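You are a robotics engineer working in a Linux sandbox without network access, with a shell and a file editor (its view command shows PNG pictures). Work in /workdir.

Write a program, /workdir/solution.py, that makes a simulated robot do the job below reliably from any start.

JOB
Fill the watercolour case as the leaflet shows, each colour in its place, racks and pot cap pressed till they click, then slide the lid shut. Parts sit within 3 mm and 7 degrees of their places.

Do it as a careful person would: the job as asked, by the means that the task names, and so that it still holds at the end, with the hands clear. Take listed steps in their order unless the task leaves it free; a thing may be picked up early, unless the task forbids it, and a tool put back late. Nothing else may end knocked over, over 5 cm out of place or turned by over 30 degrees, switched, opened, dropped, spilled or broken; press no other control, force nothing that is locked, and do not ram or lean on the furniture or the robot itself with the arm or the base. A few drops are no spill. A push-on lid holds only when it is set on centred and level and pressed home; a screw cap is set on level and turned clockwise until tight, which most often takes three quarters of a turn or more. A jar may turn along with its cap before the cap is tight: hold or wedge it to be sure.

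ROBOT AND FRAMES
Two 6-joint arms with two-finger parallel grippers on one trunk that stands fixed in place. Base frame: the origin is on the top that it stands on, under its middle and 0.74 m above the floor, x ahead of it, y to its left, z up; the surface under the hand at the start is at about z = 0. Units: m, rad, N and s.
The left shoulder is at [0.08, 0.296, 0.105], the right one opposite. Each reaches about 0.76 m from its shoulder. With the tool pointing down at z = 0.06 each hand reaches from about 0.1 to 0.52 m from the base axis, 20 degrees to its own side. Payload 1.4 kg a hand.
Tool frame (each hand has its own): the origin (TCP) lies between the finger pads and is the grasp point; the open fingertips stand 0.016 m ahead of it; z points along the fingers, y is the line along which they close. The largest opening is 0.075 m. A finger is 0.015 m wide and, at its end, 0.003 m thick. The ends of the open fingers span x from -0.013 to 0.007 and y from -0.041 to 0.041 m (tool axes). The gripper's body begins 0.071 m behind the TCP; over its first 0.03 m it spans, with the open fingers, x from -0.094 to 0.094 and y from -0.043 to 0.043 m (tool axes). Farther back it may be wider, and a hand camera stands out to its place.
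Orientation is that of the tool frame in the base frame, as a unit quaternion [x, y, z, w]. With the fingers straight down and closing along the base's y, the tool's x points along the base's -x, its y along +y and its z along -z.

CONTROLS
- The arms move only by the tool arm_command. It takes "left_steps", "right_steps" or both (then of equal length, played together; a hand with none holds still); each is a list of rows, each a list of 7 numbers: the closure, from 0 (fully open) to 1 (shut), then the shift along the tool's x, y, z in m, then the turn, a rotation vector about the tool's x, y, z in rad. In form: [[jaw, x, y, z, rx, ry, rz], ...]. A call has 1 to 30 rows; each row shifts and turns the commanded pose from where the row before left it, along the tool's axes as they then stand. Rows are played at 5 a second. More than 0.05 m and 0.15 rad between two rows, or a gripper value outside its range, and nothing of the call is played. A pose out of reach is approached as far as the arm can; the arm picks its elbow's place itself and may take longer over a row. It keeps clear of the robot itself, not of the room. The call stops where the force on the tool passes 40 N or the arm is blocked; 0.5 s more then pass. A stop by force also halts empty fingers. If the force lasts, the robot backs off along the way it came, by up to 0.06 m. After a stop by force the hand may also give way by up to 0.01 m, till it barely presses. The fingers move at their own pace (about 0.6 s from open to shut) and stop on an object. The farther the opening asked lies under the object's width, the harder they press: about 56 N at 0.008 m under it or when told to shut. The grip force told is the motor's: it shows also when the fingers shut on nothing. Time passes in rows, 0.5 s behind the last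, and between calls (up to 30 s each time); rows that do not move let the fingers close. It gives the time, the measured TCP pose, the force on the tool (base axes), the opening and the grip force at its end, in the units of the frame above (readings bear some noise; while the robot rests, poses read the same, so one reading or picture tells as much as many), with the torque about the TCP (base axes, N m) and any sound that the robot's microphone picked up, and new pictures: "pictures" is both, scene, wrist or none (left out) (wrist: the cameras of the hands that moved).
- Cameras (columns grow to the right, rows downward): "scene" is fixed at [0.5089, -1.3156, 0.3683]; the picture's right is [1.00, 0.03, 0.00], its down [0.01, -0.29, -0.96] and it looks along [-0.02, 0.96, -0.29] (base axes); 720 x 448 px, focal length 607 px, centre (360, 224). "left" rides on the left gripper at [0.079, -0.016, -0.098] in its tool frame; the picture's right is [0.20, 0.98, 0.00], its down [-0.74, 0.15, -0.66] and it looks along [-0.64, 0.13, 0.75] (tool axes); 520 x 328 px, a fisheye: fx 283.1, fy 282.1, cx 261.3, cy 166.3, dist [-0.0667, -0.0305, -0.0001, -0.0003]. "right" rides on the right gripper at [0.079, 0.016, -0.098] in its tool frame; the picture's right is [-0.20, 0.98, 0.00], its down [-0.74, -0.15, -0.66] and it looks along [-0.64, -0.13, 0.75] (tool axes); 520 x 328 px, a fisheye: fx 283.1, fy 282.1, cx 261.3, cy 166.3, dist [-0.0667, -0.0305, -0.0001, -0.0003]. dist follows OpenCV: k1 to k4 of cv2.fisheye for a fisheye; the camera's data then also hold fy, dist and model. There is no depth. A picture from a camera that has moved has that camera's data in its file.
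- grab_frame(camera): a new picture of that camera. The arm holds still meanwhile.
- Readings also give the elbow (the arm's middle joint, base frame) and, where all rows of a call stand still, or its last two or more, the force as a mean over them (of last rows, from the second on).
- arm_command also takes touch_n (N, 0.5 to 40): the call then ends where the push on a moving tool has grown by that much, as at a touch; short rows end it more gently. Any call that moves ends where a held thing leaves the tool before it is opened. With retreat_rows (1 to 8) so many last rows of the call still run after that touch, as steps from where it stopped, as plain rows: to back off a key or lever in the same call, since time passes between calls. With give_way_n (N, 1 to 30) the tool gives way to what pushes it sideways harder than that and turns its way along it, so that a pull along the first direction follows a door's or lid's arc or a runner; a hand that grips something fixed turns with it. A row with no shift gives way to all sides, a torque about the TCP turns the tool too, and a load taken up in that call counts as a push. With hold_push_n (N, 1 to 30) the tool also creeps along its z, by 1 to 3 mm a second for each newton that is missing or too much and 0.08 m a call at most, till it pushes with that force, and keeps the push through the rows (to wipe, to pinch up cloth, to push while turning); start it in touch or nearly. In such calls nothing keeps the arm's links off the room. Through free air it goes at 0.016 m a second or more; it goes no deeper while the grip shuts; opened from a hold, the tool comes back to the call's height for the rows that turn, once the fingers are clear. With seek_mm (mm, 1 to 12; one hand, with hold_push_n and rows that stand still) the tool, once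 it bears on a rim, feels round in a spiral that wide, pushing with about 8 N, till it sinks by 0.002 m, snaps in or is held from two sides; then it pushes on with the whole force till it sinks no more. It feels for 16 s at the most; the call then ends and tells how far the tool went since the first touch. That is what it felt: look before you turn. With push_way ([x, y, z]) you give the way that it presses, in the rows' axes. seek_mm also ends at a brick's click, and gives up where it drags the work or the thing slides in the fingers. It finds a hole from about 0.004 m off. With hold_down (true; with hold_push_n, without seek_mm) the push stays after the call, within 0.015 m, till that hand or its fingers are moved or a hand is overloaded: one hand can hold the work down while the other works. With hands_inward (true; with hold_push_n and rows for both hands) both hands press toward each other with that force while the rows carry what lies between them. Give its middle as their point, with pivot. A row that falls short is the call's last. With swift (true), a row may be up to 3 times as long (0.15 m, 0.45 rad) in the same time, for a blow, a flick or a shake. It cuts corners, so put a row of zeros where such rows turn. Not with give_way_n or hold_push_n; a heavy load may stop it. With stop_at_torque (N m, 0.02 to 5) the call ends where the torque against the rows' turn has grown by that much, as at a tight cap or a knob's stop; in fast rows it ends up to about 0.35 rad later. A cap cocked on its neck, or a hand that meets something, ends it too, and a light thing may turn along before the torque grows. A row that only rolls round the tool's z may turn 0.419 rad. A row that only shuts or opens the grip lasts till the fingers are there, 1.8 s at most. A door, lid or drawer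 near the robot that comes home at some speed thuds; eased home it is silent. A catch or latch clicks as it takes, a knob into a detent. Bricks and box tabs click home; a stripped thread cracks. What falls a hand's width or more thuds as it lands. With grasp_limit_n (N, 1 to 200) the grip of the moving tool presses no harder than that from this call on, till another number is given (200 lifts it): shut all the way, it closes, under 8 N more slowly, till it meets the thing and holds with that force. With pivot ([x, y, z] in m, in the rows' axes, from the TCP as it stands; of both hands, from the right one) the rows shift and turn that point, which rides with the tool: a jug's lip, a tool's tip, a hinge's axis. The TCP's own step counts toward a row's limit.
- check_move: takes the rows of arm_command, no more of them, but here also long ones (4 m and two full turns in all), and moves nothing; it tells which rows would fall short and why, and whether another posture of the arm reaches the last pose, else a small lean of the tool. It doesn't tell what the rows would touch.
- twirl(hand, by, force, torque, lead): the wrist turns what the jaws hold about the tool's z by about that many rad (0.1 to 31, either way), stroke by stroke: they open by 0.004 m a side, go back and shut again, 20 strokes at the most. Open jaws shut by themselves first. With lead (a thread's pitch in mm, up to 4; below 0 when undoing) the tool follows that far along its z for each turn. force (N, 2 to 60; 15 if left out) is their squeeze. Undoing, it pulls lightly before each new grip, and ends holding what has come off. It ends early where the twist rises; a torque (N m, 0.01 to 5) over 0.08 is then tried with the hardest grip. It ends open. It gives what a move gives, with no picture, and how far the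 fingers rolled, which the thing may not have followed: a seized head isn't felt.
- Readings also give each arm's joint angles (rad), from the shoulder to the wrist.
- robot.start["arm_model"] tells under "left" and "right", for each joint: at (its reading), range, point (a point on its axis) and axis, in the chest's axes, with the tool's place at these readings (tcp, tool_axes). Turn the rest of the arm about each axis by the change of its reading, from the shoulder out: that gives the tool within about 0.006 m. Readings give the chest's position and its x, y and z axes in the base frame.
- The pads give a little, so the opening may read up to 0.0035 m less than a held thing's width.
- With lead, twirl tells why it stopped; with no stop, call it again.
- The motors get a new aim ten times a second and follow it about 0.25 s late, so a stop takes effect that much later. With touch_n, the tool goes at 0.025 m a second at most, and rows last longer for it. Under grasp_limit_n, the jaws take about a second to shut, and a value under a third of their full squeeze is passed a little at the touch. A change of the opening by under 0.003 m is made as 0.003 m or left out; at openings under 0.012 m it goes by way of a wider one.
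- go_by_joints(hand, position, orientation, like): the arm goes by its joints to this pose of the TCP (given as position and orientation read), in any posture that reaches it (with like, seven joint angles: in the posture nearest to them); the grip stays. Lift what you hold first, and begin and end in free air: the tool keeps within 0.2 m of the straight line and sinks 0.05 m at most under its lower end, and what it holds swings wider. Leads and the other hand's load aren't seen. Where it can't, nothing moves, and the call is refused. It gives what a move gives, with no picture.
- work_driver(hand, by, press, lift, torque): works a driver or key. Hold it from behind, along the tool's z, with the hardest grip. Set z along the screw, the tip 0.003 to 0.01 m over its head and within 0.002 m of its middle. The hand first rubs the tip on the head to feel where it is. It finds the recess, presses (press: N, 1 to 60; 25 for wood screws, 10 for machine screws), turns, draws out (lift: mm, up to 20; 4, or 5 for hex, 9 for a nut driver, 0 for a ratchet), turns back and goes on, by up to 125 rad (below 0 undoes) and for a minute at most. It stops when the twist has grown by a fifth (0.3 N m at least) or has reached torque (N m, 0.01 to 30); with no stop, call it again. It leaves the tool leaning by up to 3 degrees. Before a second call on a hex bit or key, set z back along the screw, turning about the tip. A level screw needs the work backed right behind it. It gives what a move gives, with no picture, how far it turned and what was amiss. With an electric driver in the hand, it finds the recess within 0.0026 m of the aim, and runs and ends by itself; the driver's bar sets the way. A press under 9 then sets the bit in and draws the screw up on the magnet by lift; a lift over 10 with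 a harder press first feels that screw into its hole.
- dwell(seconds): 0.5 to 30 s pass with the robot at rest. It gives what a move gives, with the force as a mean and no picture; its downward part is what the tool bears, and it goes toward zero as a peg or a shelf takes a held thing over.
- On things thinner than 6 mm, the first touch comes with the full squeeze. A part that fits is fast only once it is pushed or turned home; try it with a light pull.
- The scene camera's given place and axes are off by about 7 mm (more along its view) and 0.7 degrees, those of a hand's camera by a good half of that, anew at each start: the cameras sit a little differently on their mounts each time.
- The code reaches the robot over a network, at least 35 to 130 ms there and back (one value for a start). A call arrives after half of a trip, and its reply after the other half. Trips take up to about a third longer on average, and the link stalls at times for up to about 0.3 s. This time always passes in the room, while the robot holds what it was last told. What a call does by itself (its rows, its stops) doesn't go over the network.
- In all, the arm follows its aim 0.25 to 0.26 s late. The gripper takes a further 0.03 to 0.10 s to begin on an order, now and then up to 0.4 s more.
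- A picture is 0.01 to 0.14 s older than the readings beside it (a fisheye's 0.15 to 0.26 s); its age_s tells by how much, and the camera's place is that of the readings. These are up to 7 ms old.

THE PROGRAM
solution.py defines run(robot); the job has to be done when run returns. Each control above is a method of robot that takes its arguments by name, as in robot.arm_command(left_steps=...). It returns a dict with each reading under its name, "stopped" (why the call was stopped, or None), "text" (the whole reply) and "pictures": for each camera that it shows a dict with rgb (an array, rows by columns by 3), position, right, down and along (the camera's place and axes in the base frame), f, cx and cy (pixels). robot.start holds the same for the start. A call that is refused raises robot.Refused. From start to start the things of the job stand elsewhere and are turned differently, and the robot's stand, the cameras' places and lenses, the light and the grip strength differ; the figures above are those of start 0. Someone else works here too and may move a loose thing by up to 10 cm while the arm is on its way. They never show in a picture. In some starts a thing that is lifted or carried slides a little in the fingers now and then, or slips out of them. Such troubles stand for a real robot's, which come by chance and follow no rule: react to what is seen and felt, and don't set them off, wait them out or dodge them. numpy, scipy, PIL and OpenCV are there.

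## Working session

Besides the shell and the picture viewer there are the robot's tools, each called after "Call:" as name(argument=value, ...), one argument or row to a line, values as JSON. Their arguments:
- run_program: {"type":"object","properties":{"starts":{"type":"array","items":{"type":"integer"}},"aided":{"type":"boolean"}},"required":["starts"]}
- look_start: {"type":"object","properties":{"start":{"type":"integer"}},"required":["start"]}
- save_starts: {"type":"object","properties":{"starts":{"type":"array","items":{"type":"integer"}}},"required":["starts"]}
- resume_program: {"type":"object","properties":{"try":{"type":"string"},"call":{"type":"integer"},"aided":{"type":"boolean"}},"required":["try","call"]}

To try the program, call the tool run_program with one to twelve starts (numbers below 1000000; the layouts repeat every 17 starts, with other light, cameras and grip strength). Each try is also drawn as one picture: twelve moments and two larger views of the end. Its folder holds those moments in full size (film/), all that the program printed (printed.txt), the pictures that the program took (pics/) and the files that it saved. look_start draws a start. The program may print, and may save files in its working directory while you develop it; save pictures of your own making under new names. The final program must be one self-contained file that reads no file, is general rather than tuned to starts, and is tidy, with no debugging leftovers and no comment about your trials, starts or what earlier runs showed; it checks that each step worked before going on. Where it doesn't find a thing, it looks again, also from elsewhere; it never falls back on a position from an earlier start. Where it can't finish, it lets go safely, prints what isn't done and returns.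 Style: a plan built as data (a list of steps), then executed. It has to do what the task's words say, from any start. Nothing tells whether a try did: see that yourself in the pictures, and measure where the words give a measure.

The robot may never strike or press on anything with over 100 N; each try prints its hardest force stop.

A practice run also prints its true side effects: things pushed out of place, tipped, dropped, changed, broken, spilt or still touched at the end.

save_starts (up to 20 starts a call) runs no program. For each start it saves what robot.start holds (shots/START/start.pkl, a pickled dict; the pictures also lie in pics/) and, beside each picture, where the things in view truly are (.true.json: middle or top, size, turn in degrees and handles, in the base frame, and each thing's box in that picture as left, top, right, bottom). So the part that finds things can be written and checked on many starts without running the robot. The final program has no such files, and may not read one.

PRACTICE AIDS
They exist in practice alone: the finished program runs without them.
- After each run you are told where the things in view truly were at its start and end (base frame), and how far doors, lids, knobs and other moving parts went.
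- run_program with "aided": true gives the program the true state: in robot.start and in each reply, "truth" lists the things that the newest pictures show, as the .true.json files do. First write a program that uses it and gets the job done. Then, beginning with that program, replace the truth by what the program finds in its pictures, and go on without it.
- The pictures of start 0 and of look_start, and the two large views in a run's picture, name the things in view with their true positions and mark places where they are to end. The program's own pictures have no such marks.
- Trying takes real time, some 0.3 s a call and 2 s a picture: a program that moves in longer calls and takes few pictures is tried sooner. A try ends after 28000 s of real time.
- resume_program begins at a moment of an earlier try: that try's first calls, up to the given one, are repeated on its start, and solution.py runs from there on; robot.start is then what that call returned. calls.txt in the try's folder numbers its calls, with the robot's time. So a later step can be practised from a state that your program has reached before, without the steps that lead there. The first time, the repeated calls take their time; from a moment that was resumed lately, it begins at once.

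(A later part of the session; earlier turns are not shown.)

```bash
cd /workdir && cat rs.sh; cat x20.py; sed -n 1,200p dev.py | head -120; sed -n 140,259p src/d_arm.py
```

```text
#!/bin/bash
# rs.sh RUN ck END : build a resume test that stops before PLAN[END]
cd /workdir; sed "s/@R/$1/; s/@C/$2/; s/@E/$3/" x22.t > x22.py; ./build.sh dev.py x22.py; grep " $2 [0-9]*s$" runs/$1/notes.txt | cut -c1-100
RESUME = None
def experiment(w):
    global QUIET
    QUIET = True
    left = work(w)
    print("LEFT", [s.name for s in left][:3], "calls", SPY.count, "clock", w.busy.reply.get("clock"), "real %.0f" % (_time.time() - T0))


# ================================================================ development harness
import pickle, io, glob as _glob, traceback, time as _time
np.set_printoptions(precision=1, suppress=True, linewidth=200)
QUIET = False
class Spy:
    def __init__(s, robot, count=0):
        s.robot, s.count, s.log, s.start, s.Refused, s.views = robot, count, [], robot.start, robot.Refused, []
    def __getattr__(s, name):
        def call(**k):
            s.count += 1
            r = getattr(s.robot, name)(**k)
            s.log.append((s.count, name, {a: b for a, b in k.items() if 'steps' not in a}, {a: b for a, b in r.items() if a != 'pictures'}))
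            extra = [l for l in r['text'].split('\n') if not l.startswith(('left_', 'right_', 'chest', 'clock')) and 'joints allow' not in l]
            if name != 'grab_frame' and extra: note('  >>', ' | '.join(extra)[:300])
            return r
        return call
SPY = None
LINES = []
def note(*items):
    def show(x):
        if isinstance(x, np.ndarray) and x.shape == (6,): return '[%.1f %.1f %.1f | %.1f %.1f %.1f]' % (*(x[:3] / MM), *(x[3:] / DEG))
        return str(x)
    line = ' '.join([str(SPY.count if SPY else '')] + [show(x) for x in items])
    LINES.append(line)
    if not QUIET: print(line)
def _shared():
    out = {n: v for n, v in globals().items() if isinstance(v, (type, Kind, type(note))) and getattr(v, '__module__', None) == note.__module__}
    out['SPY'] = SPY
    return out
def dump(obj, path):
    names = {id(v): n for n, v in _shared().items() if v is not None}
    class P(pickle.Pickler):
        def persistent_id(s, o): return names.get(id(o))
    with open(path, 'wb') as f: P(f).dump(obj)
def undump(path):
    class U(pickle.Unpickler):
        def persistent_load(s, n): return globals()[n]
    with open(path, 'rb') as f: return U(f).load()
def checkpoint(w, name):
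    dump((SPY.count, w), f'ck_{name}.pkl'); flush(); return name + ' %ds' % (_time.time() - T0)
T0 = _time.time()
def flush():
    open('notes.txt', 'w').write('\n'.join(LINES) + '\n')
_look = Room.look
def _spied_look(room, arm):
    v = _look(room, arm)
    if SPY is not None and room.case is not None:
        SPY.views.append(dict(call=SPY.count, rgb=cv2.imencode('.jpg', v.rgb, [1, 97, cv2.IMWRITE_JPEG_SAMPLING_FACTOR, cv2.IMWRITE_JPEG_SAMPLING_FACTOR_444])[1], T=v.T, tool=v.tool, gap=v.gap, arm=arm.name, blocked=np.packbits(v.blocked), gain=v.gain, focal=v.focal, centre=v.centre, dist=v.dist,
                              case=room.case.T, parts=[(p.kind.name, p.T, p.colour) for p in room.parts], hold=arm.hold, held=arm.held and arm.held.kind.name))
    return v
Room.look = _spied_look
Arm.force = property(lambda arm: np.array(arm.reply[arm.name + '_contact_force']))
_follow = Arm.follow
LAGS = []
def _spied_follow(arm, path, pace=0.04, still=1, forces=(0 * UP,), **k):
    q0 = arm.q
    _follow(arm, path, pace, still, forces, **k)
    if len(path): LAGS.append(dict(call=SPY.count, arm=arm.name, q0=q0, path=np.array(path), pace=pace, still=still, force=np.array(forces[-1]), aim=arm.aim, motor=arm.motor, q=arm.q, droop=arm.droop(arm.q), z=arm.tool[2, 3], friction=arm.friction(arm.q), rub=arm.rub))
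Arm.follow = _spied_follow
_final_run = run
def run(robot):
    global SPY
    SPY = Spy(robot)
    try:
        if RESUME:
            SPY.count, w = undump(_glob.glob('/workdir/runs/%s*/ck_%s.pkl' % RESUME)[0])
            if w.room and not hasattr(w.room, 'carried'): w.room.carried = [Part(k, np.eye(4)) for k in (PAN_KIND, CAP_KIND, WELL_KIND, POT_KIND)]
            for a in w.arms:
                if not hasattr(a, 'nominal_root'): a.nominal_root = a.root
        else:
            w = Worker(SPY)
        experiment(w)
    except Exception:
        print(" | ".join(l.strip() for l in traceback.format_exc(limit=-4).split("\n")[1:] if "~" not in l and "^" not in l)[-600:])
    finally:
        pickle.dump(dict(log=SPY.log, views=SPY.views, lags=LAGS), open('log.pkl', 'wb')); open('notes.txt', 'w').write('\n'.join(LINES) + '\n')
def pick(w, name, colour=None, k=0):
    return [p for p in w.room.parts if p.kind.name == name and (colour is None or p.colour == colour)][k]
def truth(name, near=None):
    """the true place of a thing in the case's frame (mm), from the latest reply that lists both"""
    L = [e[3]['truth'] for e in SPY.log if e[3].get('truth')]
    if not L: return None
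    cases = [t for l in L for t in l if t['name'] == 'watercolour case']
    if not cases: return None
    C = flat(*cases[-1]['centre'][:2], cases[-1]['yaw'] * DEG)
    out = [(apply(inv(C), np.array(t['centre'])) / MM, wrap(t['yaw'] - cases[-1]['yaw'], 180), t['tilt']) for t in L[-1] if name in t['name']]
    if near is not None: out = sorted(out, key=lambda o: norm(o[0][:2] - np.array(near)[:2]))[:1]
    return ' '.join('T(%.1f %.1f %.1f y%d t%d)' % (*(o[0] - (0 if near is None else np.array(near))), o[1], o[2]) for o in out)
        return np.vstack([upper, fore, placed(tool, HAND_OUTLINE)])

    def reach(self, tools):
        """The angles for poses of the tool, which are leant outward about the pads where the elbow or the wrist needs it."""
        pads = apply(tools, PAD)
        axes = np.cross(unit((pads - self.root) * (1, 1, 0)), UP)
        q = inverse(self.root, pose(pads) @ rot(np.multiply.outer(np.arange(0, 0.25, 0.005), axes)) @ pose(-pads) @ tools)
        motor = q - self.bend(q)
        able = (motor[..., 2] > JOINT_LOW[2] + 0.13) * (1 + (motor[..., 3] < JOINT_HIGH[3] - 0.05))
        if not able.any(0).all():
            raise Trouble(f"the {self.name} arm can't reach")
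        return np.take_along_axis(q, able.argmax(0)[None, ..., None], 0)[0]

    def sync(self):
        """Tell the controller the motors' aim anew, since steps add up with small errors; failing that, where they stand."""
        stand, s = self.motor, self.side
        if stand[2] < JOINT_LOW[2]:
            stand = self.reach(self.tool[None])[0] - self.bend(stand)
        for aim in np.clip([self.aim] * self.synced + [stand], JOINT_LOW + 0.01, JOINT_HIGH - 0.01):
            T = forward(self.nominal_root, aim)
            with suppress(self.robot.Refused):
                self.read(self.robot.go_by_joints(
                    hand=self.name, position=T[:3, 3].tolist(), orientation=Rotation.from_matrix(T[:3, :3]).as_quat().tolist(),
                    like=np.r_[-s * aim[0], aim[1], 0, aim[2], aim[3], s * aim[4] + np.pi / 2, s * aim[5]].tolist()))
                self.aim, self.synced = aim, True
                return
        self.aim, self.synced = self.motor.copy(), False

    def play(self, aims, pace=0.04, still=0, **options):
        """Lead the motors' aim through a list of angles, by at most pace metres a row."""
        path = [self.aim]
        for aim in np.clip(np.reshape(aims, (-1, 6)), JOINT_LOW, JOINT_HIGH):
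            poses = forward(self.root, np.linspace(path[-1], aim, 9))
            steps = between(poses[:-1], poses[1:])
            count = 8 * max(norm(steps[:, :3]).max() / pace, norm(steps[:, 3:]).max() / min(0.135, 5 * pace))
            path += list(np.linspace(path[-1], aim, int(count) + 2)[1:])
        path += path[-1:] * still
        for first in range(1, len(path), 30):
            aims = np.array([self.aim] + path[first:first + 30])
            poses = forward(self.root, aims)
            steps = inv(poses[:-1]) @ poses[1:]
            rows = np.c_[np.full(len(steps), np.clip(1 - self.opening / FULL_GAP, 0, 1)), steps[:, :3, 3], rotvec(steps)]
            reply = self.robot.arm_command(**{self.name + "_steps": rows.tolist()}, **options)
            self.read(reply)
            self.aim, short = aims[-1], "out of reach" in reply["text"]
            touched = reply["stopped"] or "leant on" in reply["text"] and "it leant on something"
            if (touched or np.abs(self.aim - self.motor).max() > 0.35
                    or short and norm(between(poses[-1], forward(self.root, self.motor))[:3]) > 0.03):
                self.aim, self.synced = self.motor.copy(), False
                raise Trouble(f"the {self.name} arm was held up: {touched}") if touched else Shortfall(f"the {self.name} arm fell short")
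            if short:
                self.sync()

    def follow(self, path, pace=0.04, still=1, forces=(0 * UP,), point=PAD, **options):
        """Lead the links through a list of angles, aiming ahead by the friction, the play and the forces to bear on with."""
        aims, last, play, run = [], self.q, self.way, np.zeros(6)
        lead = np.clip(self.lag(), -0.7, 0.7)
        shares = np.linspace(0, len(forces) - 1, len(path) + 1)[1:]
        for q, force in zip(path, np.transpose([np.interp(shares, range(len(forces)), f) for f in np.transpose(forces)])):
            step = np.where(np.abs(q - last) > 0.002, q - last, 0)
            last, run = last + step, np.where(run * step < 0, 0, run) + step
            lead, play = (np.where(step, np.sign(step), old) for old in (lead, play))
            aims.append(q - self.bend(q - self.bend(q)) + PLAY * play + self.friction(q) * lead - self.droop(q)
                        + self.strain(q, point, force))
        calm = int(10 * ramp(last[2], 0.9, 0.55)) * (still > 1)     # a stretched arm is slow to come to rest
        self.play(aims, pace, still + calm, **options)
        if still and not np.any(forces) and self.tool[2, 3] > 0.07:
            self.stops = self.stops + (np.abs(run) > 0.035)
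            self.rub = self.rub * (1 + (np.abs(run) > 0.035) * np.clip(lead * self.lag() - 1, -0.7, 0.7) / self.stops)

    def glide(self, *targets, pace=0.012, **options):
        """Lead the tool along straight lines through poses."""
        poses = [self.tool]
        for T in targets:
            start, step = poses[-1], between(poses[-1], T)
            shares = np.linspace(0, 1, 2 + int(max(norm(step[:3]), 0.15 * norm(step[3:])) / max(0.9 * pace, 0.005)))
            poses += [nudge(start, share * step) for share in shares[1:]]
        self.follow(self.reach(np.array(poses[1:])), pace, **options)

    def miss(self, T):
        """Where the pads are, from where they would be at a pose and in its axes."""
        return apply(inv(T) @ self.tool, PAD) - PAD

    def settle(self, T, allowed):
        """Make up, joint by joint, for what the friction has left of the way to a pose; False if the pads stay too far off."""
        for _ in range(3):
            if np.all(np.abs(self.miss(T)) < allowed) or np.abs(self.lag()).max() > 3.5:
                break
            step = self.reach(T[None])[0] - self.q
            way = np.sign(step) * (np.abs(step) > 0.0015)
            stuck = np.maximum(0.7 - way * self.lag(), 0) * self.friction(self.q) + (1 - way * self.way) * PLAY
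            self.play([self.aim + step + way * stuck], 0.012, still=2)
            note("settle", self.miss(T) / MM, np.round(step * 1000), np.round(self.lag(), 1))
        return np.all(np.abs(self.miss(T)) < allowed)

    def push(self, force, point=PAD, **options):
        """Aim the motors so that a point of the tool bears on what it touches with a force."""
        strain = self.strain(self.q, point, force)
        self.play([self.motor - self.droop(self.q) + strain + np.clip(strain, -self.friction(self.q), self.friction(self.q))], **options)

    def grip(self, opening, **options):
        self.opening = opening
        self.play([], still=2, **options)

    def look(self, bodies):
        """A picture, in which the balls bodies stand in the way."""
        view = View(self.listen(self.robot.grab_frame(camera=self.name))["pictures"][self.name])
        view.arm, view.motor, view.way, view.gap, view.bodies = self, self.motor, self.way, self.gap, bodies
        self.locate(view)
        self.mask(view)
        return view

    def locate(self, view):
        view.tool = forward(self.root, self.joints(view.motor, view.way))
        view.T = view.tool @ self.mount

    def mask(self, view):
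        view.balance(self.gain)
        fingers = view.cover([apply(view.tool, hull) for hull in finger_hulls(view.gap)], 3)
        view.blocked = view.off_lens | fingers | view.cover_balls(view.bodies)
```

```bash
cd /workdir && cat x22.t; cat > x30.py <<'E'
RESUME = ("076_start224", "s11")
def experiment(w):
    room = w.room; part = pick(w, 'pan', 'teal'); kind = part.kind
    def cost_of(poses): return remoteness(room, w.hands, kind, poses) + 0.8 * uneven(room, kind, poses)
    drag = best_drag(room, w.hands, part, cost_of)
    arm = drag.arm; tip, before = fingertip(drag.tool), part.T
    spot = apply(inv(before) @ drag.tool, tip); arm.opening = 0
    w.spot(part, w.go(arm, hover(drag.tool)), height=0.004)
    def tr():
        room.look(arm)
        L = [t for t in SPY.log[-1][3]['truth'] if t['name'] == 'paint pan']
        t = min(L, key=lambda t: norm(np.array(t['centre']) - part.middle))
        return (np.array(t['centre']) / MM).round(1), round(t['yaw']), round(t['tilt'])
    print(part.middle / MM, tr(), 'give', arm.give(UP) / MM, drag.way / MM)
    touch = pose(apply(part.T, spot) - apply(before, spot)) @ drag.tool
    press = -(3 + 0.6 * part.kind.weight) * UP
    pull = press + 0.5 * (part.kind.weight - press[2]) * unit(drag.way)
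    arm.glide(hover(touch, 0.012), shift(z=0.002) @ touch, pace=0.008, still=0)
    arm.glide(shift(z=-0.002) @ touch, pace=0.002, forces=(NO_FORCE, press), point=tip)
    print('touch', apply(arm.tool, tip) / MM, apply(touch, tip) / MM, tr(), arm.force)
    for k in range(1, 6):
        arm.glide(pose(0.008 * k * unit(drag.way) - 0.002 * UP) @ touch, pace=0.008, forces=(pull,), point=tip)
        print(k, apply(arm.tool, tip) / MM, tr(), arm.force)
E
./build.sh dev.py x30.py; grep " s11 " runs/076_start224/notes.txt
```

```text
RESUME = ('@R', '@C')
def experiment(w):
    global QUIET
    QUIET = True
    for s in PLAN[@E:]: w.done[s.name] = None
    w.misfits.clear()
    if RESUME[1][0] == 't': w.recover(False)
    global TRIES
    TRIES = 4
    left = work(w)
    print("LEFT", [s.name for s in left][:2], "real %.0f" % (_time.time() - T0))
350 STEP teal pan s11 376s
```

Call:
resume_program(
  try="076_start224",
  call=350,
  aided=true,
)

```text
start 224: the program ran to its end; ended at 643 s after 17 calls; force stops 0; side effects: none; picture: runs/077_start224/film.png
truly, at the start (base frame, m): watercolour case middle [0.377, -0.387, 0.026], turned 80.0 degrees; paint pan middle [0.122, -0.066, 0.013], turned -157.0 degrees; paint pan middle [0.231, 0.055, 0.013], turned 62.0 degrees; paint pan middle [0.156, -0.324, 0.007], turned -60.0 degrees; paint pan middle [0.357, 0.009, 0.011], turned 31.0 degrees; paint pan middle [0.023, -0.109, 0.011], turned -95.0 degrees; paint pan middle [0.34, -0.156, 0.013], turned 108.0 degrees; paint pan middle [0.156, -0.245, 0.012], turned 139.0 degrees; paint pan middle [0.111, -0.003, 0.007], turned -48.0 degrees; paint pan middle [0.192, -0.273, 0.013], turned 91.0 degrees; paint pan middle [0.385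, -0.114, 0.013], turned -3.0 degrees; mixing well middle [0.575, -0.668, 0.009], turned -138.0 degrees; mixing well middle [0.558, -0.551, 0.015], turned -45.0 degrees; rinsing pot middle [0.466, -0.706, 0.012], turned 101.0 degrees; travel brush middle [0.629, -0.543, 0.018], turned -45.0 degrees; sliding lid middle [0.773, -0.526, 0.023], turned -52.0 degrees
truly, at the end (base frame, m): watercolour case middle [0.377, -0.387, 0.026], turned 80.0 degrees; paint pan middle [0.34, -0.447, 0.021], turned -99.0 degrees; paint pan middle [0.344, -0.423, 0.021], turned -100.0 degrees; paint pan middle [0.348, -0.4, 0.021], turned -100.0 degrees; paint pan middle [0.353, -0.376, 0.021], turned -100.0 degrees; paint pan middle [0.387, -0.48, 0.021], turned 80.0 degrees; paint pan middle [0.156, -0.248, 0.012], turned 134.0 degrees; paint pan middle [0.111, -0.003, 0.007], turned -48.0 degrees; paint pan middle [0.203, -0.281, 0.013], turned 93.0 degrees; paint pan middle [0.385, -0.114, 0.013], turned -3.0 degrees; mixing well middle [0.575, -0.668, 0.009], turned -138.0 degrees; mixing well middle [0.558, -0.551, 0.015], turned -45.0 degrees; rinsing pot middle [0.466, -0.706, 0.012], turned 101.0 degrees; travel brush middle [0.629, -0.543, 0.018], turned -45.0 degrees; sliding lid middle [0.773, -0.526, 0.023], turned -52.0 degrees; pan rack middle [0.396, -0.432, 0.015], turned 80.0 degrees
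353 spot pan teal ['0.79', '0.59', '0.76'] [0.5 1.6 1.3 | 0.7 -4.8 -0.2] tilt 26
353   colour teal teal 3.6 [ 5.1 11.8 12. ]
[ 155.  -247.8   12.1] (array([ 156., -246.,   12.]), 139, 23) give 1.4066207856836568 [ 48.  -83.1   0. ]
touch [ 148.8 -254.4   20.8] [ 152.8 -249.9   18.4] (array([ 156., -247.,   12.]), 139, 26) [0.8 0.1 8.2]
1 [ 149.7 -262.5   18.6] (array([ 156., -247.,   12.]), 140, 26) [-1.2  1.2  4.6]
2 [ 169.1 -267.1   14.7] (array([ 156., -248.,   12.]), 134, 21) [-1.4  0.5 -0.7]
3 [ 171.1 -270.6   14.2] (array([ 156., -248.,   12.]), 134, 21) [-0.1  1.3 -1.4]
4 [ 174.2 -275.7   14. ] (array([ 156., -248.,   12.]), 134, 21) [-0.6  1.1 -0.6]
5 [ 178.9 -284.9   14.5] (array([ 156., -248.,   12.]), 134, 21) [-0.5  1.  -0.7]
```

```bash
cd /workdir && cat > /tmp/e.py <<'E'
from ed import *
sub('src/j_slides.py','''    in_the_way = [(T, low, high) for T, low, high in room.boxes([part]) if T[2, 3] + MM * high[2] > underside + 0.002
                  and not (kind in (LID_KIND, RACK_KIND) and lies_over(T, low, high))]
''','''    in_the_way = [(T, low, high) for T, low, high in room.boxes([part])
                  if T[2, 3] + MM * high[2] > underside + 0.002 and not lies_over(T, low, high)]
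''')
sub('src/j_slides.py','''    gains -= 2 * norm(ways) + 3 * norm(spots * (ups == 0))[:, None, None]
''','''    downhill = (part.T[:3, :3] @ ups) * (1, 1, 0)      # the fingertip holds on a slope only if it draws uphill
    gains -= 2 * norm(ways) + 3 * norm(spots * (ups == 0))[:, None, None] + 4 * ramp(norm(downhill), 0.12, 0.2) * (1 + unit(ways) @ unit(downhill))
''')
E
python3 /tmp/e.py; grep -n "^def unit" -A3 src/a_geometry.py; ./build.sh dev.py x30.py
```

```text
139:def unit(v):
140-    return v / (norm(v)[..., None] + 1e-12)
141-
142-
```

Call:
resume_program(
  try="076_start224",
  call=350,
  aided=true,
)

```text
start 224: the program ran to its end; ended at 646 s after 17 calls; force stops 0; side effects: paints teal is still touched; picture: runs/078_start224/film.png
truly, at the start (base frame, m): watercolour case middle [0.377, -0.387, 0.026], turned 80.0 degrees; paint pan middle [0.122, -0.066, 0.013], turned -157.0 degrees; paint pan middle [0.231, 0.055, 0.013], turned 62.0 degrees; paint pan middle [0.156, -0.324, 0.007], turned -60.0 degrees; paint pan middle [0.357, 0.009, 0.011], turned 31.0 degrees; paint pan middle [0.023, -0.109, 0.011], turned -95.0 degrees; paint pan middle [0.34, -0.156, 0.013], turned 108.0 degrees; paint pan middle [0.156, -0.245, 0.012], turned 139.0 degrees; paint pan middle [0.111, -0.003, 0.007], turned -48.0 degrees; paint pan middle [0.192, -0.273, 0.013], turned 91.0 degrees; paint pan middle [0.385, -0.114, 0.013], turned -3.0 degrees; mixing well middle [0.575, -0.668, 0.009], turned -138.0 degrees; mixing well middle [0.558, -0.551, 0.015], turned -45.0 degrees; rinsing pot middle [0.466, -0.706, 0.012], turned 101.0 degrees; travel brush middle [0.629, -0.543, 0.018], turned -45.0 degrees; sliding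 lid middle [0.773, -0.526, 0.023], turned -52.0 degrees
truly, at the end (base frame, m): watercolour case middle [0.377, -0.387, 0.026], turned 80.0 degrees; paint pan middle [0.34, -0.447, 0.021], turned -99.0 degrees; paint pan middle [0.344, -0.423, 0.021], turned -100.0 degrees; paint pan middle [0.348, -0.4, 0.021], turned -100.0 degrees; paint pan middle [0.353, -0.376, 0.021], turned -100.0 degrees; paint pan middle [0.175, -0.225, 0.013], turned 138.0 degrees; paint pan middle [0.193, -0.273, 0.013], turned 91.0 degrees; paint pan middle [0.385, -0.114, 0.013], turned -3.0 degrees; mixing well middle [0.575, -0.668, 0.009], turned -138.0 degrees; mixing well middle [0.558, -0.551, 0.015], turned -45.0 degrees; rinsing pot middle [0.466, -0.706, 0.012], turned 101.0 degrees; travel brush middle [0.629, -0.543, 0.018], turned -45.0 degrees; sliding lid middle [0.773, -0.526, 0.023], turned -52.0 degrees; pan rack middle [0.396, -0.432, 0.015], turned 80.0 degrees; pan rack middle [0.344, -0.423, 0.015], turned -100.0 degrees; pot cap middle [0.48, -0.555, 0.009], turned 38.0 degrees
353 spot pan teal ['0.85', '0.61', '0.85'] [0.3 0.1 -0.2 | -0.5 -1.4 0.4] tilt 23
353   colour teal teal 4.0 [ 5.1 10.9 10.9]
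[ 155.2 -249.3   10.8] (array([ 156., -246.,   12.]), 139, 23) give 1.4318780441707823 [50.9 50.9  0. ]
touch [ 149.1 -252.6   20.6] [ 153.3 -251.2   17.2] (array([ 156., -246.,   12.]), 139, 26) [ 0.8  0.1 11.9]
1 [ 150.6 -250.    20.5] (array([ 156., -245.,   12.]), 138, 23) [-3.2 -5.4  6. ]
2 [ 150.6 -248.8   20.6] (array([ 156., -245.,   12.]), 138, 23) [-4.  -5.4  5.8]
3 [ 157.9 -242.5   22.9] (array([ 161., -239.,   13.]), 138, 0) [-3.5 -3.5  7.5]
4 [ 164.8 -234.3   23.4] (array([ 169., -231.,   13.]), 138, 0) [-3.6 -4.   6.5]
5 [ 170.8 -228.5   23.2] (array([ 175., -225.,   13.]), 138, 0) [-4.1 -4.   7.7]
```

```bash
cd /workdir && cat > /tmp/e.py <<'E'
from ed import *
sub('src/k_handler.py','''        arm.glide(pose(drag.way - 0.002 * UP) @ touch, pace=0.008, forces=(pull,), point=tip)
''','''        ways = np.outer(np.linspace(0, 1, 5), drag.way)
        heights = np.array([apply(room.settled(part.kind, levelled(dragged(part, start, way))), spot)[2] for way in ways])
        ways[:, 2] = np.minimum(heights - heights[0], 0) - 0.002
        arm.glide(*pose(ways[1:]) @ touch, pace=0.008, forces=(pull,), point=tip)
''')
E
python3 /tmp/e.py; W=150 ./ev.sh 076_start226 690 1300 | head -50; python3 vw.py 076_start226 696 -s 1.1 -c 3
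```

```text
693   again [(lid, (0.9)), (brush, (0.76)), (cap, (0.93)), (well, (0.83)), (well, (0.72)), (pot, (0.66)), (black, (0.7)), (brown, (0.48))] 18
693 == brown pan right True cost 0.0 r 0.37 tilt 0>0 w 30 c 0.0
696 spot pan brown [0.10] [6.5 11.1 -0.7 | 0.0 -0.0 -5.7] tilt 0
696 TROUBLE brown pan the pan is not where it was t2 752s
703 search 2 views; found [] 17
709   again [(lid, (0.9)), (brush, (0.76)), (cap, (0.93)), (well, (0.83)), (well, (0.72)), (pot, (0.66)), (black, (0.7))] 17
709 STEP brown pan
815 search 31 views; found [(lid, (0.91)), (brush, (0.73)), (cap, (0.93)), (well, (0.8)), (well, (0.73)), (pot, (0.57)), (black, (0.72)), (brown, (0.5
834   again [(lid, (0.91)), (brush, (0.73)), (cap, (0.93)), (well, (0.83)), (well, (0.73)), (pot, (0.59)), (black, (0.72))] 17
834 TROUBLE brown pan the brown pan was not found t3 893s
941 search 31 views; found [(lid, (0.9)), (brush, (0.75)), (cap, (0.95)), (well, (0.81)), (well, (0.75)), (pot, (0.58)), (brown, (0.65)), (black, (0.6
973   again [(lid, (0.9)), (brush, (0.75)), (cap, (0.95)), (well, (0.83)), (well, (0.75)), (pot, (0.64)), (black, (0.6))] 17
973 STEP brown pan
1079 search 28 views; found [(lid, (0.9)), (brush, (0.69)), (cap, (0.93)), (well, (0.8)), (well, (0.7)), (pot, (0.62)), (black, (0.65)), (brown, (0.63
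1117   again [(lid, (0.89)), (brush, (0.69)), (cap, (0.93)), (well, (0.84)), (pot, (0.72)), (well, (0.7)), (black, (0.61))] 17
1117 TROUBLE brown pan the brown pan was not found t4 1235s
1146 search 9 views; found [(brush, (0.73)), (cap, (0.93)), (well, (0.84)), (well, (0.75)), (pot, (0.59))] 17
1152   again [(lid, (0.89)), (black, (0.61)), (brush, (0.73)), (cap, (0.93)), (well, (0.84)), (well, (0.76)), (pot, (0.63))] 17
1152 STEP brown pan
1264 TROUBLE brown pan the case is not where it was t5 1345s
```

```bash
cd /workdir && W=170 ./ev.sh 076_start226 236 330 | head -30; W=190 ./ev.sh 076_start226 640 693 | tail -8;  W=190 ./ev.sh 076_start226 1262 1450 | head -20; cat src/i_find.py; cat t141.py
```

```text
238 SITS pan [0.53, 0.36] [0.3 0.  1.6]
238 STEP purple pan s9 257s
238 == drag purple gain 2.3 [-0.  0. 14.] [ 48.  -83.1   0. ] tilt 15
241 spot pan purple [0.79, 0.49, 0.76] [0.9 3.4 2.4 | 0.3 -1.9 -0.3] tilt 26
241   colour purple purple 2.0 [11.9  9.8 14.1]
244 drawn [ 52.7 -82.3  -0. ] [3.6 0.0 -6.3 | -0.2 -1.0 0.6] [-0.4  2.   1.1]
247 spot pan purple [0.36, 0.38] [-1.0 24.0 -1.4 | 0.0 -0.1 -22.0] tilt 0
247 == purple pan right True cost 0.9 r 0.14 tilt 7>8 w 30 c 0.0
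250 spot pan purple [0.19, 0.21] [8.0 4.4 -2.5 | 0.0 -0.0 18.6] tilt 0
250 TROUBLE purple pan the pan is not where it was t0 267s
295 search 10 views; found [(purple, (0.77)), (teal, (0.72)), (brown, (0.61))] 18
301   again [(lid, (0.91)), (brush, (0.73)), (cap, (0.93)), (well, (0.8)), (well, (0.71)), (pot, (0.6)), (green, (0.7)), (blue, (0.69)), (black, (0.62)), (purple, (0.77))
301 STEP purple pan
301 == drag purple gain 2.3 [-0.  0. 14.] [ 48.  -83.1   0. ] tilt 15
305 spot pan purple [0.58, 0.57] [-1.0 0.4 1.3 | -0.7 -0.9 -0.5] tilt 19
305   colour purple purple 2.8 [11.9 10.3 13.8]
308 drawn [ 56.1 -80.6  -0. ] [6.0 0.7 -4.2 | 0.0 -1.4 0.4] [-1.   0.6 -0.7]
311 spot pan purple [0.11] [0.3 -1.6 3.0 | -0.0 -0.0 -27.5] tilt 0
311 TROUBLE purple pan the pan is not where it was t1 334s
687 search 33 views; found [(lid, (0.9)), (brush, (0.76)), (cap, (0.93)), (well, (0.83)), (well, (0.72)), (pot, (0.66)), (black, (0.7)), (brown, (0.63))] 18
693   again [(lid, (0.9)), (brush, (0.76)), (cap, (0.93)), (well, (0.83)), (well, (0.72)), (pot, (0.66)), (black, (0.7)), (brown, (0.48))] 18
693 == brown pan right True cost 0.0 r 0.37 tilt 0>0 w 30 c 0.0
1264 TROUBLE brown pan the case is not where it was t5 1345s
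1301 search 8 views; found [(brown, (0.63))] 18
1307   again [(lid, (0.89)), (black, (0.61)), (brush, (0.73)), (cap, (0.93)), (well, (0.84)), (well, (0.76)), (pot, (0.63))] 17
1307 STEP brown pan
1412 search 31 views; found [(lid, (0.91)), (brush, (0.76)), (cap, (0.95)), (well, (0.79)), (well, (0.72)), (pot, (0.63)), (brown, (0.63)), (black, (0.62))] 18
1430   again [(lid, (0.91)), (brush, (0.76)), (cap, (0.95)), (well, (0.79)), (well, (0.75)), (pot, (0.63)), (black, (0.63)), (brown, (0.51))] 18
1430 == drag brown gain 1.3 [ 0. -0. 14.] [58.  15.5  0. ] tilt 25
1434 spot pan brown [0.70] [2.4 1.2 -1.9 | -0.1 -0.0 -0.2] tilt 1
1434   colour brown brown 1.1 [11.8  9.7  8.8]
1437 drawn [49.1 17.4 -0. ] [-9.2 1.4 3.7 | 0.4 2.4 -0.4] [-5.2 -1.5  6.1]
1440 spot pan brown [0.66] [-5.0 2.4 -1.3 | -0.1 -0.1 -0.3] tilt 0
1440   colour brown brown 1.6 [11.1  9.3  8.6]
1440 == brown pan right False cost 0.3 r 0.13 tilt 8>8 w 20 c 0.0
1443 spot pan brown [0.71] [-0.8 -5.8 -2.8 | -0.1 0.1 0.2] tilt 0
1443   colour brown brown 2.3 [8.7 7.  5.7]
1446 spot pan brown [0.62] [0.7 2.8 -0.3 | 0.2 0.1 1.5] tilt 0
1448 gap 18.9 52.6 [ 0.2  1.7 -0.5]


# ---------------------------------------------------------------- finding the parts

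VIEW_NOISE = np.diag([0.001, 0.001, 0.0004, 0.004, 0.004, 0.01]) ** 2
PLAN_HEIGHTS = MM * np.array([11, 15.5, 22, 30])


def top_tone(view, kind, T):
    """The tone of the middle of a part's upper face, on the scale of the ground round it; None if hidden."""
    top = np.abs(T[2, :3]) > 0.7
    spots = np.c_[(*combinations(*([np.sign(T[2, k])] if top[k] else np.linspace(-0.55, 0.55, 5) for k in range(3))),)]
    middle = kind.middle - (0.02, 0, 0) * np.array(kind is BRUSH_KIND)
    face = view.project(apply(T, middle + spots * kind.half))
    ground = view.project(apply(T, middle) * (1, 1, 0) + ring(38, 0, ANY)[:, :3])
    face, ground = (sample(view.tone, pixels)[view.sees(pixels)] for pixels in (face, ground))
    return TABLE_TONE * np.median(face, 0) / np.median(ground.max(1)) if len(face) > 8 < len(ground) else None


def depth_noise(view, kind, T):
    """One picture tells a small part's distance only roughly."""
    ray = np.r_[unit(apply(T, kind.middle) - view.eye), 0, 0, 0]
    return np.outer(ray, ray) * (0.00003 / kind.half.max()) ** 2


def examine(kind, T, views, spread, wire=None, noise=VIEW_NOISE, **options):
    """A part as fitted near T in several views, scored by how well they bear it out."""
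    doubt, scores, weights, tones = np.diag(np.square(spread)), [], [], []
    for view in views:
        error = noise + depth_noise(view, kind, T) * (wire is not None)
        found = fit(view, wire or kind.wire, T, doubt + error, (9, 6, 4, 2.5), paint_at(view, kind, T), **options)
        share = found.count / len((wire or kind.wire)(apply(inv(T), view.eye), T[2, :3]))
        if share < 0.3:
            continue
        scores.append(found.score)
        weights.append(share ** 2 * (0.05 + worth(view, apply(T, kind.middle))))
        tones.append(top_tone(view, kind, found.T))
        if found.score > 0.3:
            T = nudge(T, doubt @ np.linalg.solve(doubt + error, between(T, found.T)))
            doubt = np.linalg.inv(np.linalg.inv(doubt) + np.linalg.solve(np.eye(6) + found.info @ error, found.info))
    tones = [tone for tone in tones if tone is not None]
    return Part(kind, T, np.dot(scores, weights) / (sum(weights) + 0.02), np.median(tones, 0) if tones else None)


def best_views(views, kind, T, count=3):
    corners = apply(T, np.vstack([kind.corners[:8], kind.middle]))
    worths = [worth(view, corners).mean() * view.sees(view.project(corners)).mean() ** 2 for view in views]
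    return [views[k] for k in np.argsort(worths)[::-1][:count] if worths[k] > 0.15 * max(worths)]


def resting_part(room, kind, T, views):
    """The part that lies at about the level pose T, flat or leaning on an edge."""
    guesses = [room.settled(kind, T, grow) for grow in (0.002, -0.002)]
    views, parts = best_views(views, kind, guesses[0]), []
    for guess in guesses[:1 + (norm(between(*guesses)[3:]) > 0.05)]:
        spread = (0.003, 0.003, 0.0003, 0.008, 0.008, min(0.1, 0.003 / kind.half.max()))
        if kind is LID_KIND or norm(between(T, guess)[3:]) > 0.03:
            spread = np.maximum(spread, (0, 0, 0.0015, 0.04, 0.04, 0))
        parts.append(examine(kind, guess, views, spread))
    return parts[-1] if parts[-1].score > parts[0].score + 0.04 else parts[0]


def propped_parts(room, kind, T, views):
    """The parts that may lie at about the level pose T with one side up on another part."""
    T = room.settled(kind, T)
    middle, views, guesses = apply(T, kind.middle), best_views(views, kind, T), []
    for side in np.vstack([sign * (T[:3, :3] * kind.half).T[np.abs(T[2, :3]) < 0.7] for sign in (1, -1)]):
        lean = min(0.006 / norm(side), 0.4)
        guesses.append(pose(middle + lean * norm(side) * UP) @ rot(lean * np.cross(unit(side), UP)) @ pose(-middle) @ T)
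    parts = [examine(kind, guess, views, (0.004, 0.004, 0.002, 0.08, 0.08, 0.08)) for guess in guesses]
    return [replace(part, score=part.score - 0.07) for part in parts]


def merit(room, part):
    """A part's score, less for a wrong colour, as of a pan whose paint another one has."""
    if part.kind is LID_KIND:
        return part.score
    if part.tone is None:
        return part.score - 0.15
    strange = unlike(part.tone, TOP_TONES[part.kind.name])
    if part.kind is PAN_KIND and part.T[2, 2] > 0.7:
        part.paints = [part.tone]
        strange = match_paints(room.parts + [part])[1] - match_paints(room.parts)[1]
    return part.score - 0.02 * max(0, strange - 4)


def candidates(room, views, kind, rest, plan_at):
    """Level poses at which a part may lie one way up, the likeliest first."""
    if kind is BRUSH_KIND:
        return [T @ rot_z(end) @ shift(-MM * (BRUSH_BUTT + BRUSH_NECK) / 2) @ rest
                for T in red_streaks(views, room.bench) for end in HALF_TURN]
    wire = kind.wire(apply(inv(rest), 9 * UP), rest[2, :3])
    wire = np.c_[apply(rest, wire[:, :3]), wire[:, 3:6] @ rest[:3, :3].T]
    plan = plan_at(PLAN_HEIGHTS[np.abs(PLAN_HEIGHTS - np.median(wire[:, 2]) - MM * kind.propped).argmin()])
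    standing = abs(rest[2, 2]) > 0.9
    places = plan.blue_spots() if kind is CAP_KIND and standing else []
    places += plan.peaks(wire, 0 if kind.round and standing else np.pi)
    return [level(T) @ rot_z(end) @ rest for T in places for end in HALF_TURN[:2 - standing]]


def parts_in_case(room, kind, rest, views, plans, leaning):
    """The parts that may have fallen into the case and lie there about one way up, or lean far over from that."""
    leans = rot(apply(rot_z(np.arange(6) * np.pi / 3), np.array([0.6, 0, 0]))) if leaning else [np.eye(4)]
    guesses = []
    for floor, plan_at in plans.items() if views else ():
        places = [T for T in candidates(room, views, kind, rest, plan_at) if room.case.covers(Part(kind, T)) and room.vacant(Part(kind, T))]
        for T in places[:2 if leaning else 5]:
            middle = apply(T, kind.middle)
            guesses += [pose(middle + floor * UP) @ lean @ pose(-middle) @ T for lean in leans]
    parts = [examine(kind, T, views, (0.003, 0.003, 0.004, 0.25, 0.25, 0.15), hidden=room.behind_walls) for T in guesses]
    return list(filter(room.bears, parts))


def find_parts(room, views, points, case_views=(), least=0.45):
    """Add to the room's parts those missing ones that the views show among the points, or in the case."""
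    hulls = [apply(room.case.T, CASE_KIND.corners), apply(room.leaflet, MM * leaflet_corners())]
    views = [view.without(hulls) for view in views]

    def plans(views, ground, points):
        return cache(lambda height: Mosaic(views, ground, points[:, :2].min(0), points[:, :2].max(0), height))

    def belief(part):
        """A part's merit, less if it lies in an unlikely way or place, or where a close look has found none."""
        ups = np.abs(part.T[2, :3]) > 0.7
        unlikely = 0 if part.T[2, 2] > 0.7 or part.kind is BRUSH_KIND else 0.08 if ups[0] or part.kind.round else 0.15
        if room.case.covers(part) and not any(other.kind is part.kind and other.seat is None for other in room.carried):
            unlikely += 0.2
        misses = sum(kind is part.kind and norm(place - part.middle) < 0.012 for kind, place in room.phantoms)
        return merit(room, part) - unlikely - 0.07 * min(misses, 2)

    def rank(part):
        return belief(part) - 0.12 * room.case.covers(part)     # the case is full of edges that deceive

    plan_at = plans(views, room.ground, points)
    floors = {z: plans(case_views, lambda points, soft, z=z: z + 0 * points[..., 0], hulls[0]) for z in MM * np.array([FLOOR + 1, 21, 28, 36])}
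    for kinds in LOOK_ALIKES:
        found = []
        for way_up, leaning in [(k, False) for k in range(len(kinds[0].rests))] + [(0, True)]:
            for kind in filter(room.missing, kinds):
                rest, outside, inside = kind.rests[way_up], views, case_views
                if way_up:      # a part that has fallen over looks like any white corner
                    white = [apply(part.T, bar) for part in room.parts for bar in WHITE_BARS.get(part.kind, ())]
                    outside, inside = ([view.without(white) for view in some] for some in (views, case_views))
                if not leaning:
                    places = [T for T in candidates(room, views, kind, rest, plan_at) if room.vacant(Part(kind, T))]
                    count = 90 if kind.round and way_up and room.mishaps else 2 * room.missing(kind) + 8
                    found += [resting_part(room, kind, T, outside) for T in places[:count]]
                elif room.mishaps and kind in (RACK_KIND, LID_KIND):
                    level_ones = [part for part in found if part.kind is kind and room.vacant(part) and not room.case.covers(part)]
                    for part in sorted(level_ones, key=rank)[-4:]:
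                        found += propped_parts(room, kind, levelled(part.T), outside)
                found += parts_in_case(room, kind, rest, inside, floors, leaning)
            for part in sorted(found, key=rank, reverse=True):
                if room.missing(part.kind) and (belief(part) > least if leaning else rank(part) > 0.56) and room.vacant(part):
                    room.parts.append(replace(part, score=belief(part)))
    room.name_paints()
# t141.py RUN ck a-b c-d: replay a search and list the candidates
from dl import *
import os
w=loadck(sys.argv[1],sys.argv[2]);room=w.room;V,_=views_of(sys.argv[1]);lib.note=lambda *a:None
def rng(s): return [v for part in s.split(',') for a,b in [map(int,part.split('-'))] for c,v in V.items() if a<=c<=b]
views=rng(sys.argv[3]);cv=w.aligned(rng(sys.argv[4])) if len(sys.argv)>4 else []
R=float(os.environ.get("R",.17));middle=w.busy.tool[:3,3]
P=bench_points(room,whole=True);P=P[norm(P[:,:2]-middle[:2])<R+.07]
known=[p for p in room.parts if p.seat is not None or norm((p.middle-middle)[:2])>R]
print('before',' '.join('%s(%.0f %.0f %.0f)'%(p.colour or p.kind.name,*p.middle/MM) for p in room.parts if p not in known));room.parts=list(known);t=time.time()
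allp=[]
for name in ('resting_part','parts_in_case','propped_parts'):
    def wrap(f,name=name):
        def g(*a):
            r=f(*a);allp.extend((name[:4],p,merit(room,p)) for p in (r if isinstance(r,list) else [r]));return r
        return g
    setattr(lib,name,wrap(getattr(lib,name)))
find_parts(room,views,P,cv,.35)
def s(p):
    pts=apply(p.T,p.kind.surface);return '%s(%.0f %.0f %.0f t%.0f s%.2f sup %.1f)'%(p.colour or p.kind.name,*p.middle/MM,tilt_of(p.T)/DEG,p.score,(pts[:,2]-room.support(pts,0.003)).min()/MM)
print(len(views),len(cv),'%.0fs'%(time.time()-t),' '.join(s(p) for p in room.parts[len(known):]))
new=room.parts[len(known):];room.parts=list(known)
for n,p,m in sorted([x for x in allp if os.environ.get("K",x[1].kind.name)==x[1].kind.name],key=lambda x:-x[2])[:int(os.environ.get('N',6))]: print('  ',n,s(p),'m%.2f'%m,room.vacant(p),None if p.tone is None else np.round(p.tone,1))
```

```bash
cd /workdir && ./build.sh; R=2 K=pan N=5 python3 t141.py 076_start226 t2 709-815; R=2 K=pan N=5 python3 t141.py 076_start226 t2 709-834; python3 - <<'E'
from dl import *
from lib import *
V,_=views_of('076_start226')
p=np.array([0.147,-0.334,0.01])
for c,v in V.items():
    if 709<=c<=834:
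        u=v.project(p[None]);print(c,'%.2f'%worth(v,p),u.round(),v.sees(u)[0],end=' | ') if v.sees(u,v.off_lens)[0] else 0
E
```

```text
before lid(703 -458 15) brush(626 -536 18) cap(433 -713 5) well(510 -502 15) well(669 -639 14) pot(549 -623 11) black(312 -89 13) brown(71 -686 7)
36 0 12s lid(703 -459 15 t1 s0.91 sup -1.8) brush(627 -534 18 t1 s0.72 sup -1.2) cap(432 -714 5 t1 s0.93 sup -0.1) well(509 -501 15 t1 s0.80 sup -0.0) well(669 -639 15 t1 s0.73 sup -0.2) pot(738 -546 26 t34 s0.56 sup -0.1) black(310 -89 13 t1 s0.72 sup -0.4) brown(146 -341 7 t1 s0.62 sup -0.3)
   rest pan(310 -89 13 t1 s0.72 sup -0.4) m0.72 True [8.3 8.3 8.4]
   rest pan(146 -341 7 t1 s0.62 sup -0.3) m0.62 True [10.4  8.5  7.5]
   rest pan(-64 -697 7 t0 s0.40 sup -0.1) m0.40 True [9.  8.8 8.5]
   rest pan(189 -742 7 t0 s0.44 sup 0.0) m0.37 True [6.8 6.  5.2]
   rest pan(99 -620 7 t0 s0.31 sup 0.0) m0.31 True [8.6 8.5 8.1]
before lid(703 -458 15) brush(626 -536 18) cap(433 -713 5) well(510 -502 15) well(669 -639 14) pot(549 -623 11) black(312 -89 13) brown(71 -686 7)
42 0 11s lid(703 -459 15 t1 s0.91 sup -1.8) brush(627 -534 18 t1 s0.72 sup -1.2) cap(432 -714 5 t1 s0.93 sup -0.1) well(510 -501 14 t1 s0.83 sup -0.4) well(669 -639 15 t1 s0.73 sup -0.2) pot(547 -627 10 t11 s0.59 sup -9.1) black(310 -89 13 t1 s0.72 sup -0.4) brown(-44 -711 7 t0 s0.40 sup 0.0)
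   rest pan(310 -89 13 t1 s0.72 sup -0.4) m0.72 True [8.3 8.3 8.4]
   rest pan(-44 -711 7 t0 s0.45 sup 0.0) m0.40 True [7.1 6.2 5.4]
   rest pan(-64 -697 7 t0 s0.40 sup -0.1) m0.40 True [9.  8.8 8.5]
   rest pan(189 -742 7 t0 s0.44 sup 0.0) m0.37 True [6.8 6.  5.2]
   rest pan(93 -581 15 t90 s0.36 sup 0.0) m0.36 True [12.3 12.2 12.4]
745 0.22 [[ 72. 161.]] True | 763 0.12 [[ 49. 168.]] True | 772 0.00 [[ 40. 190.]] False | 790 0.00 [[ 62. 172.]] False | 793 0.00 [[ 53. 165.]] False | 806 0.48 [[458.  72.]] True | 812 0.09 [[492. 128.]] True | 825 1.00 [[266.  77.]] True | 828 0.73 [[259.  76.]] True | 
```

```bash
cd /workdir && python3 vw.py 076_start226 745 806 825 828 -s 0.85 -c 4; sed -n 1,113p src/h_survey.py | grep -n "def bench_points" -A14; grep -n "class Mosaic" -A75 src/c_scene.py
```

```text
35:def bench_points(room, whole=False):
36-    """Points all over the part of the table where things are laid out, or over the whole of it."""
37-    x, y = combinations(np.arange(-0.57, 0.16, 0.03), np.arange(-0.69, 0.7, 0.03))
38-    usual = (x > -0.55) & (x < 0.05) & (np.abs(y) < 0.52)
39-    points = apply(room.bench, np.c_[x, y, 0.01 + 0 * x])[((x < -0.01) | (np.abs(y) > 0.22)) & (usual | whole)]
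40-    reach = np.min([norm(points[:, :2] - arm.root[:2]) for arm in room.arms], 0)
41-    return points[(reach > 0.06) & (reach < 0.8) & (norm(points[:, :2]) > 0.07)]
42-
43-
44-def showing(views, point, least=0.0):
45-    """The views that show a point, the best first."""
46-    return sorted((view for view in views if worth(view, point) > least), key=lambda view: -worth(view, point))
47-
48-
49-def calibrate(room, views):
```

View /workdir/pics/a.png

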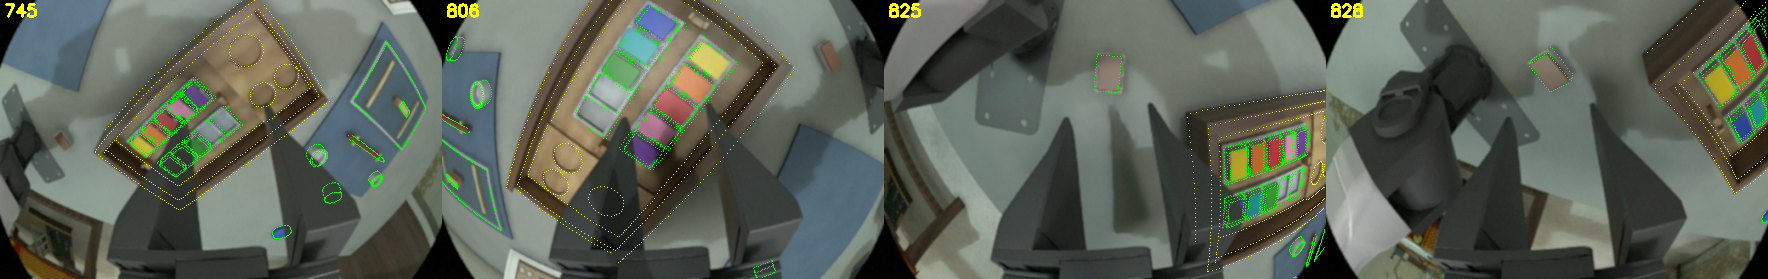

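```bash
cd /workdir && cat > /tmp/e.py <<'E'
from ed import *
sub('src/i_find.py','''def find_parts(room, views, points, case_views=(), least=0.45):
    """Add to the room's parts those missing ones that the views show among the points, or in the case."""
''','''def find_parts(room, views, points, case_views=(), hints=(), least=0.45):
    """Add to the room's parts the missing ones that the views show among the points, in the case, or as in earlier hints."""
''')
sub('src/i_find.py','''        found = []
        for way_up, leaning in''','''        found = [resting_part(room, hint.kind, levelled(hint.T), views) for hint in hints if hint.kind in kinds and not room.case.covers(hint)]
        for way_up, leaning in''')
sub('src/k_handler.py','''find_parts(room, views, points, case_views, 0.35)''','''find_parts(room, views, points, case_views, room.lost, 0.35)''')
sub('src/k_handler.py','''            find_parts(room, views, points, case_views)
''','''            find_parts(room, views, points, case_views, unclear + room.lost)
''')
sub('t141.py','find_parts(room,views,P,cv,.35)','find_parts(room,views,P,cv,eval(os.environ.get("H","[]")),.35)')
E
python3 /tmp/e.py; ./build.sh; H="[Part(PAN_KIND,[p for p in [None]] and loadck('076_start226','t5').room.lost[0].T)]" ; python3 - <<'E'
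from dl import *
from lib import *
for ck in ('t2','t3','t4'):
    w=loadck('076_start226',ck);print([(p.colour or p.kind.name,p.middle.round(3),round(yaw_of(p.T)/DEG)) for p in w.room.lost])
E
H="[Part(PAN_KIND,flat(.146,-.341,7*DEG))]" R=2 K=pan N=3 python3 t141.py 076_start226 t2 709-834; grep -n "def among" -A8 src/f_parts.py;  grep -n "def levelled" -A10 src/*.py
```

```text
[('brown', array([ 0.146, -0.341,  0.007]), 8)]
[('brown', array([ 0.146, -0.341,  0.007]), 8), ('brown', array([ 0.071, -0.686,  0.007]), -53), ('pot', array([ 0.549, -0.623,  0.011]), -6)]
[('brown', array([ 0.146, -0.341,  0.007]), 8), ('brown', array([ 0.071, -0.686,  0.007]), -53), ('pot', array([ 0.549, -0.623,  0.011]), -6), ('pot', array([ 0.547, -0.627,  0.009]), -9), ('black', array([ 0.31 , -0.089,  0.013]), 90), ('pot', array([ 0.548, -0.624,  0.012]), 0), ('black', array([ 0.31 , -0.088,  0.013]), 90)]
before lid(703 -458 15) brush(626 -536 18) cap(433 -713 5) well(510 -502 15) well(669 -639 14) pot(549 -623 11) black(312 -89 13) brown(71 -686 7)
42 0 12s lid(703 -459 15 t1 s0.91 sup -1.8) brush(627 -534 18 t1 s0.72 sup -1.2) cap(432 -714 5 t1 s0.93 sup -0.1) well(510 -501 14 t1 s0.83 sup -0.4) well(669 -639 15 t1 s0.73 sup -0.2) pot(547 -627 10 t11 s0.59 sup -9.1) black(310 -89 13 t1 s0.72 sup -0.4) brown(-44 -711 7 t0 s0.40 sup 0.0)
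   rest pan(310 -89 13 t1 s0.72 sup -0.4) m0.72 True [8.3 8.3 8.4]
   rest pan(-44 -711 7 t0 s0.45 sup 0.0) m0.40 True [7.1 6.2 5.4]
   rest pan(-64 -697 7 t0 s0.40 sup -0.1) m0.40 True [9.  8.8 8.5]
120:    def among(self, parts, by_count=True):
121-        """Whether this part, as it was seen before, is one of these: by its place, its paint, or since all of its kind are there."""
122-        alike = [other for other in parts if other.kind is self.kind]
123-        return by_count and len(alike) == self.kind.count or any(
124-            norm(other.middle - self.middle) < 0.03 or self.colour and other.colour == self.colour for other in alike)
125-
126-    def overlaps(self, other):
127-        if abs(self.middle[2] - other.middle[2]) > sum(np.abs(part.T[2, :3]) @ part.kind.half for part in (self, other)) / 2:
128-            return False
src/a_geometry.py:119:def levelled(T):
src/a_geometry.py-120-    """T turned the short way so that one of its axes stands upright."""
src/a_geometry.py-121-    axis = np.abs(T[2, :3]).argmax()
src/a_geometry.py-122-    way = np.cross(T[:3, axis] * np.sign(T[2, axis]), UP)
src/a_geometry.py-123-    return nudge(T, np.r_[0, 0, 0, unit(way) * np.arcsin(norm(way))])
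src/a_geometry.py-124-
src/a_geometry.py-125-
src/a_geometry.py-126-def in_batches(function, items, size):
src/a_geometry.py-127-    """A function of many items, worked out for a few at a time to spare memory."""
src/a_geometry.py-128-    return np.concatenate([function(items[first:first + size]) for first in range(0, len(items) or 1, size)])
src/a_geometry.py-129-
```

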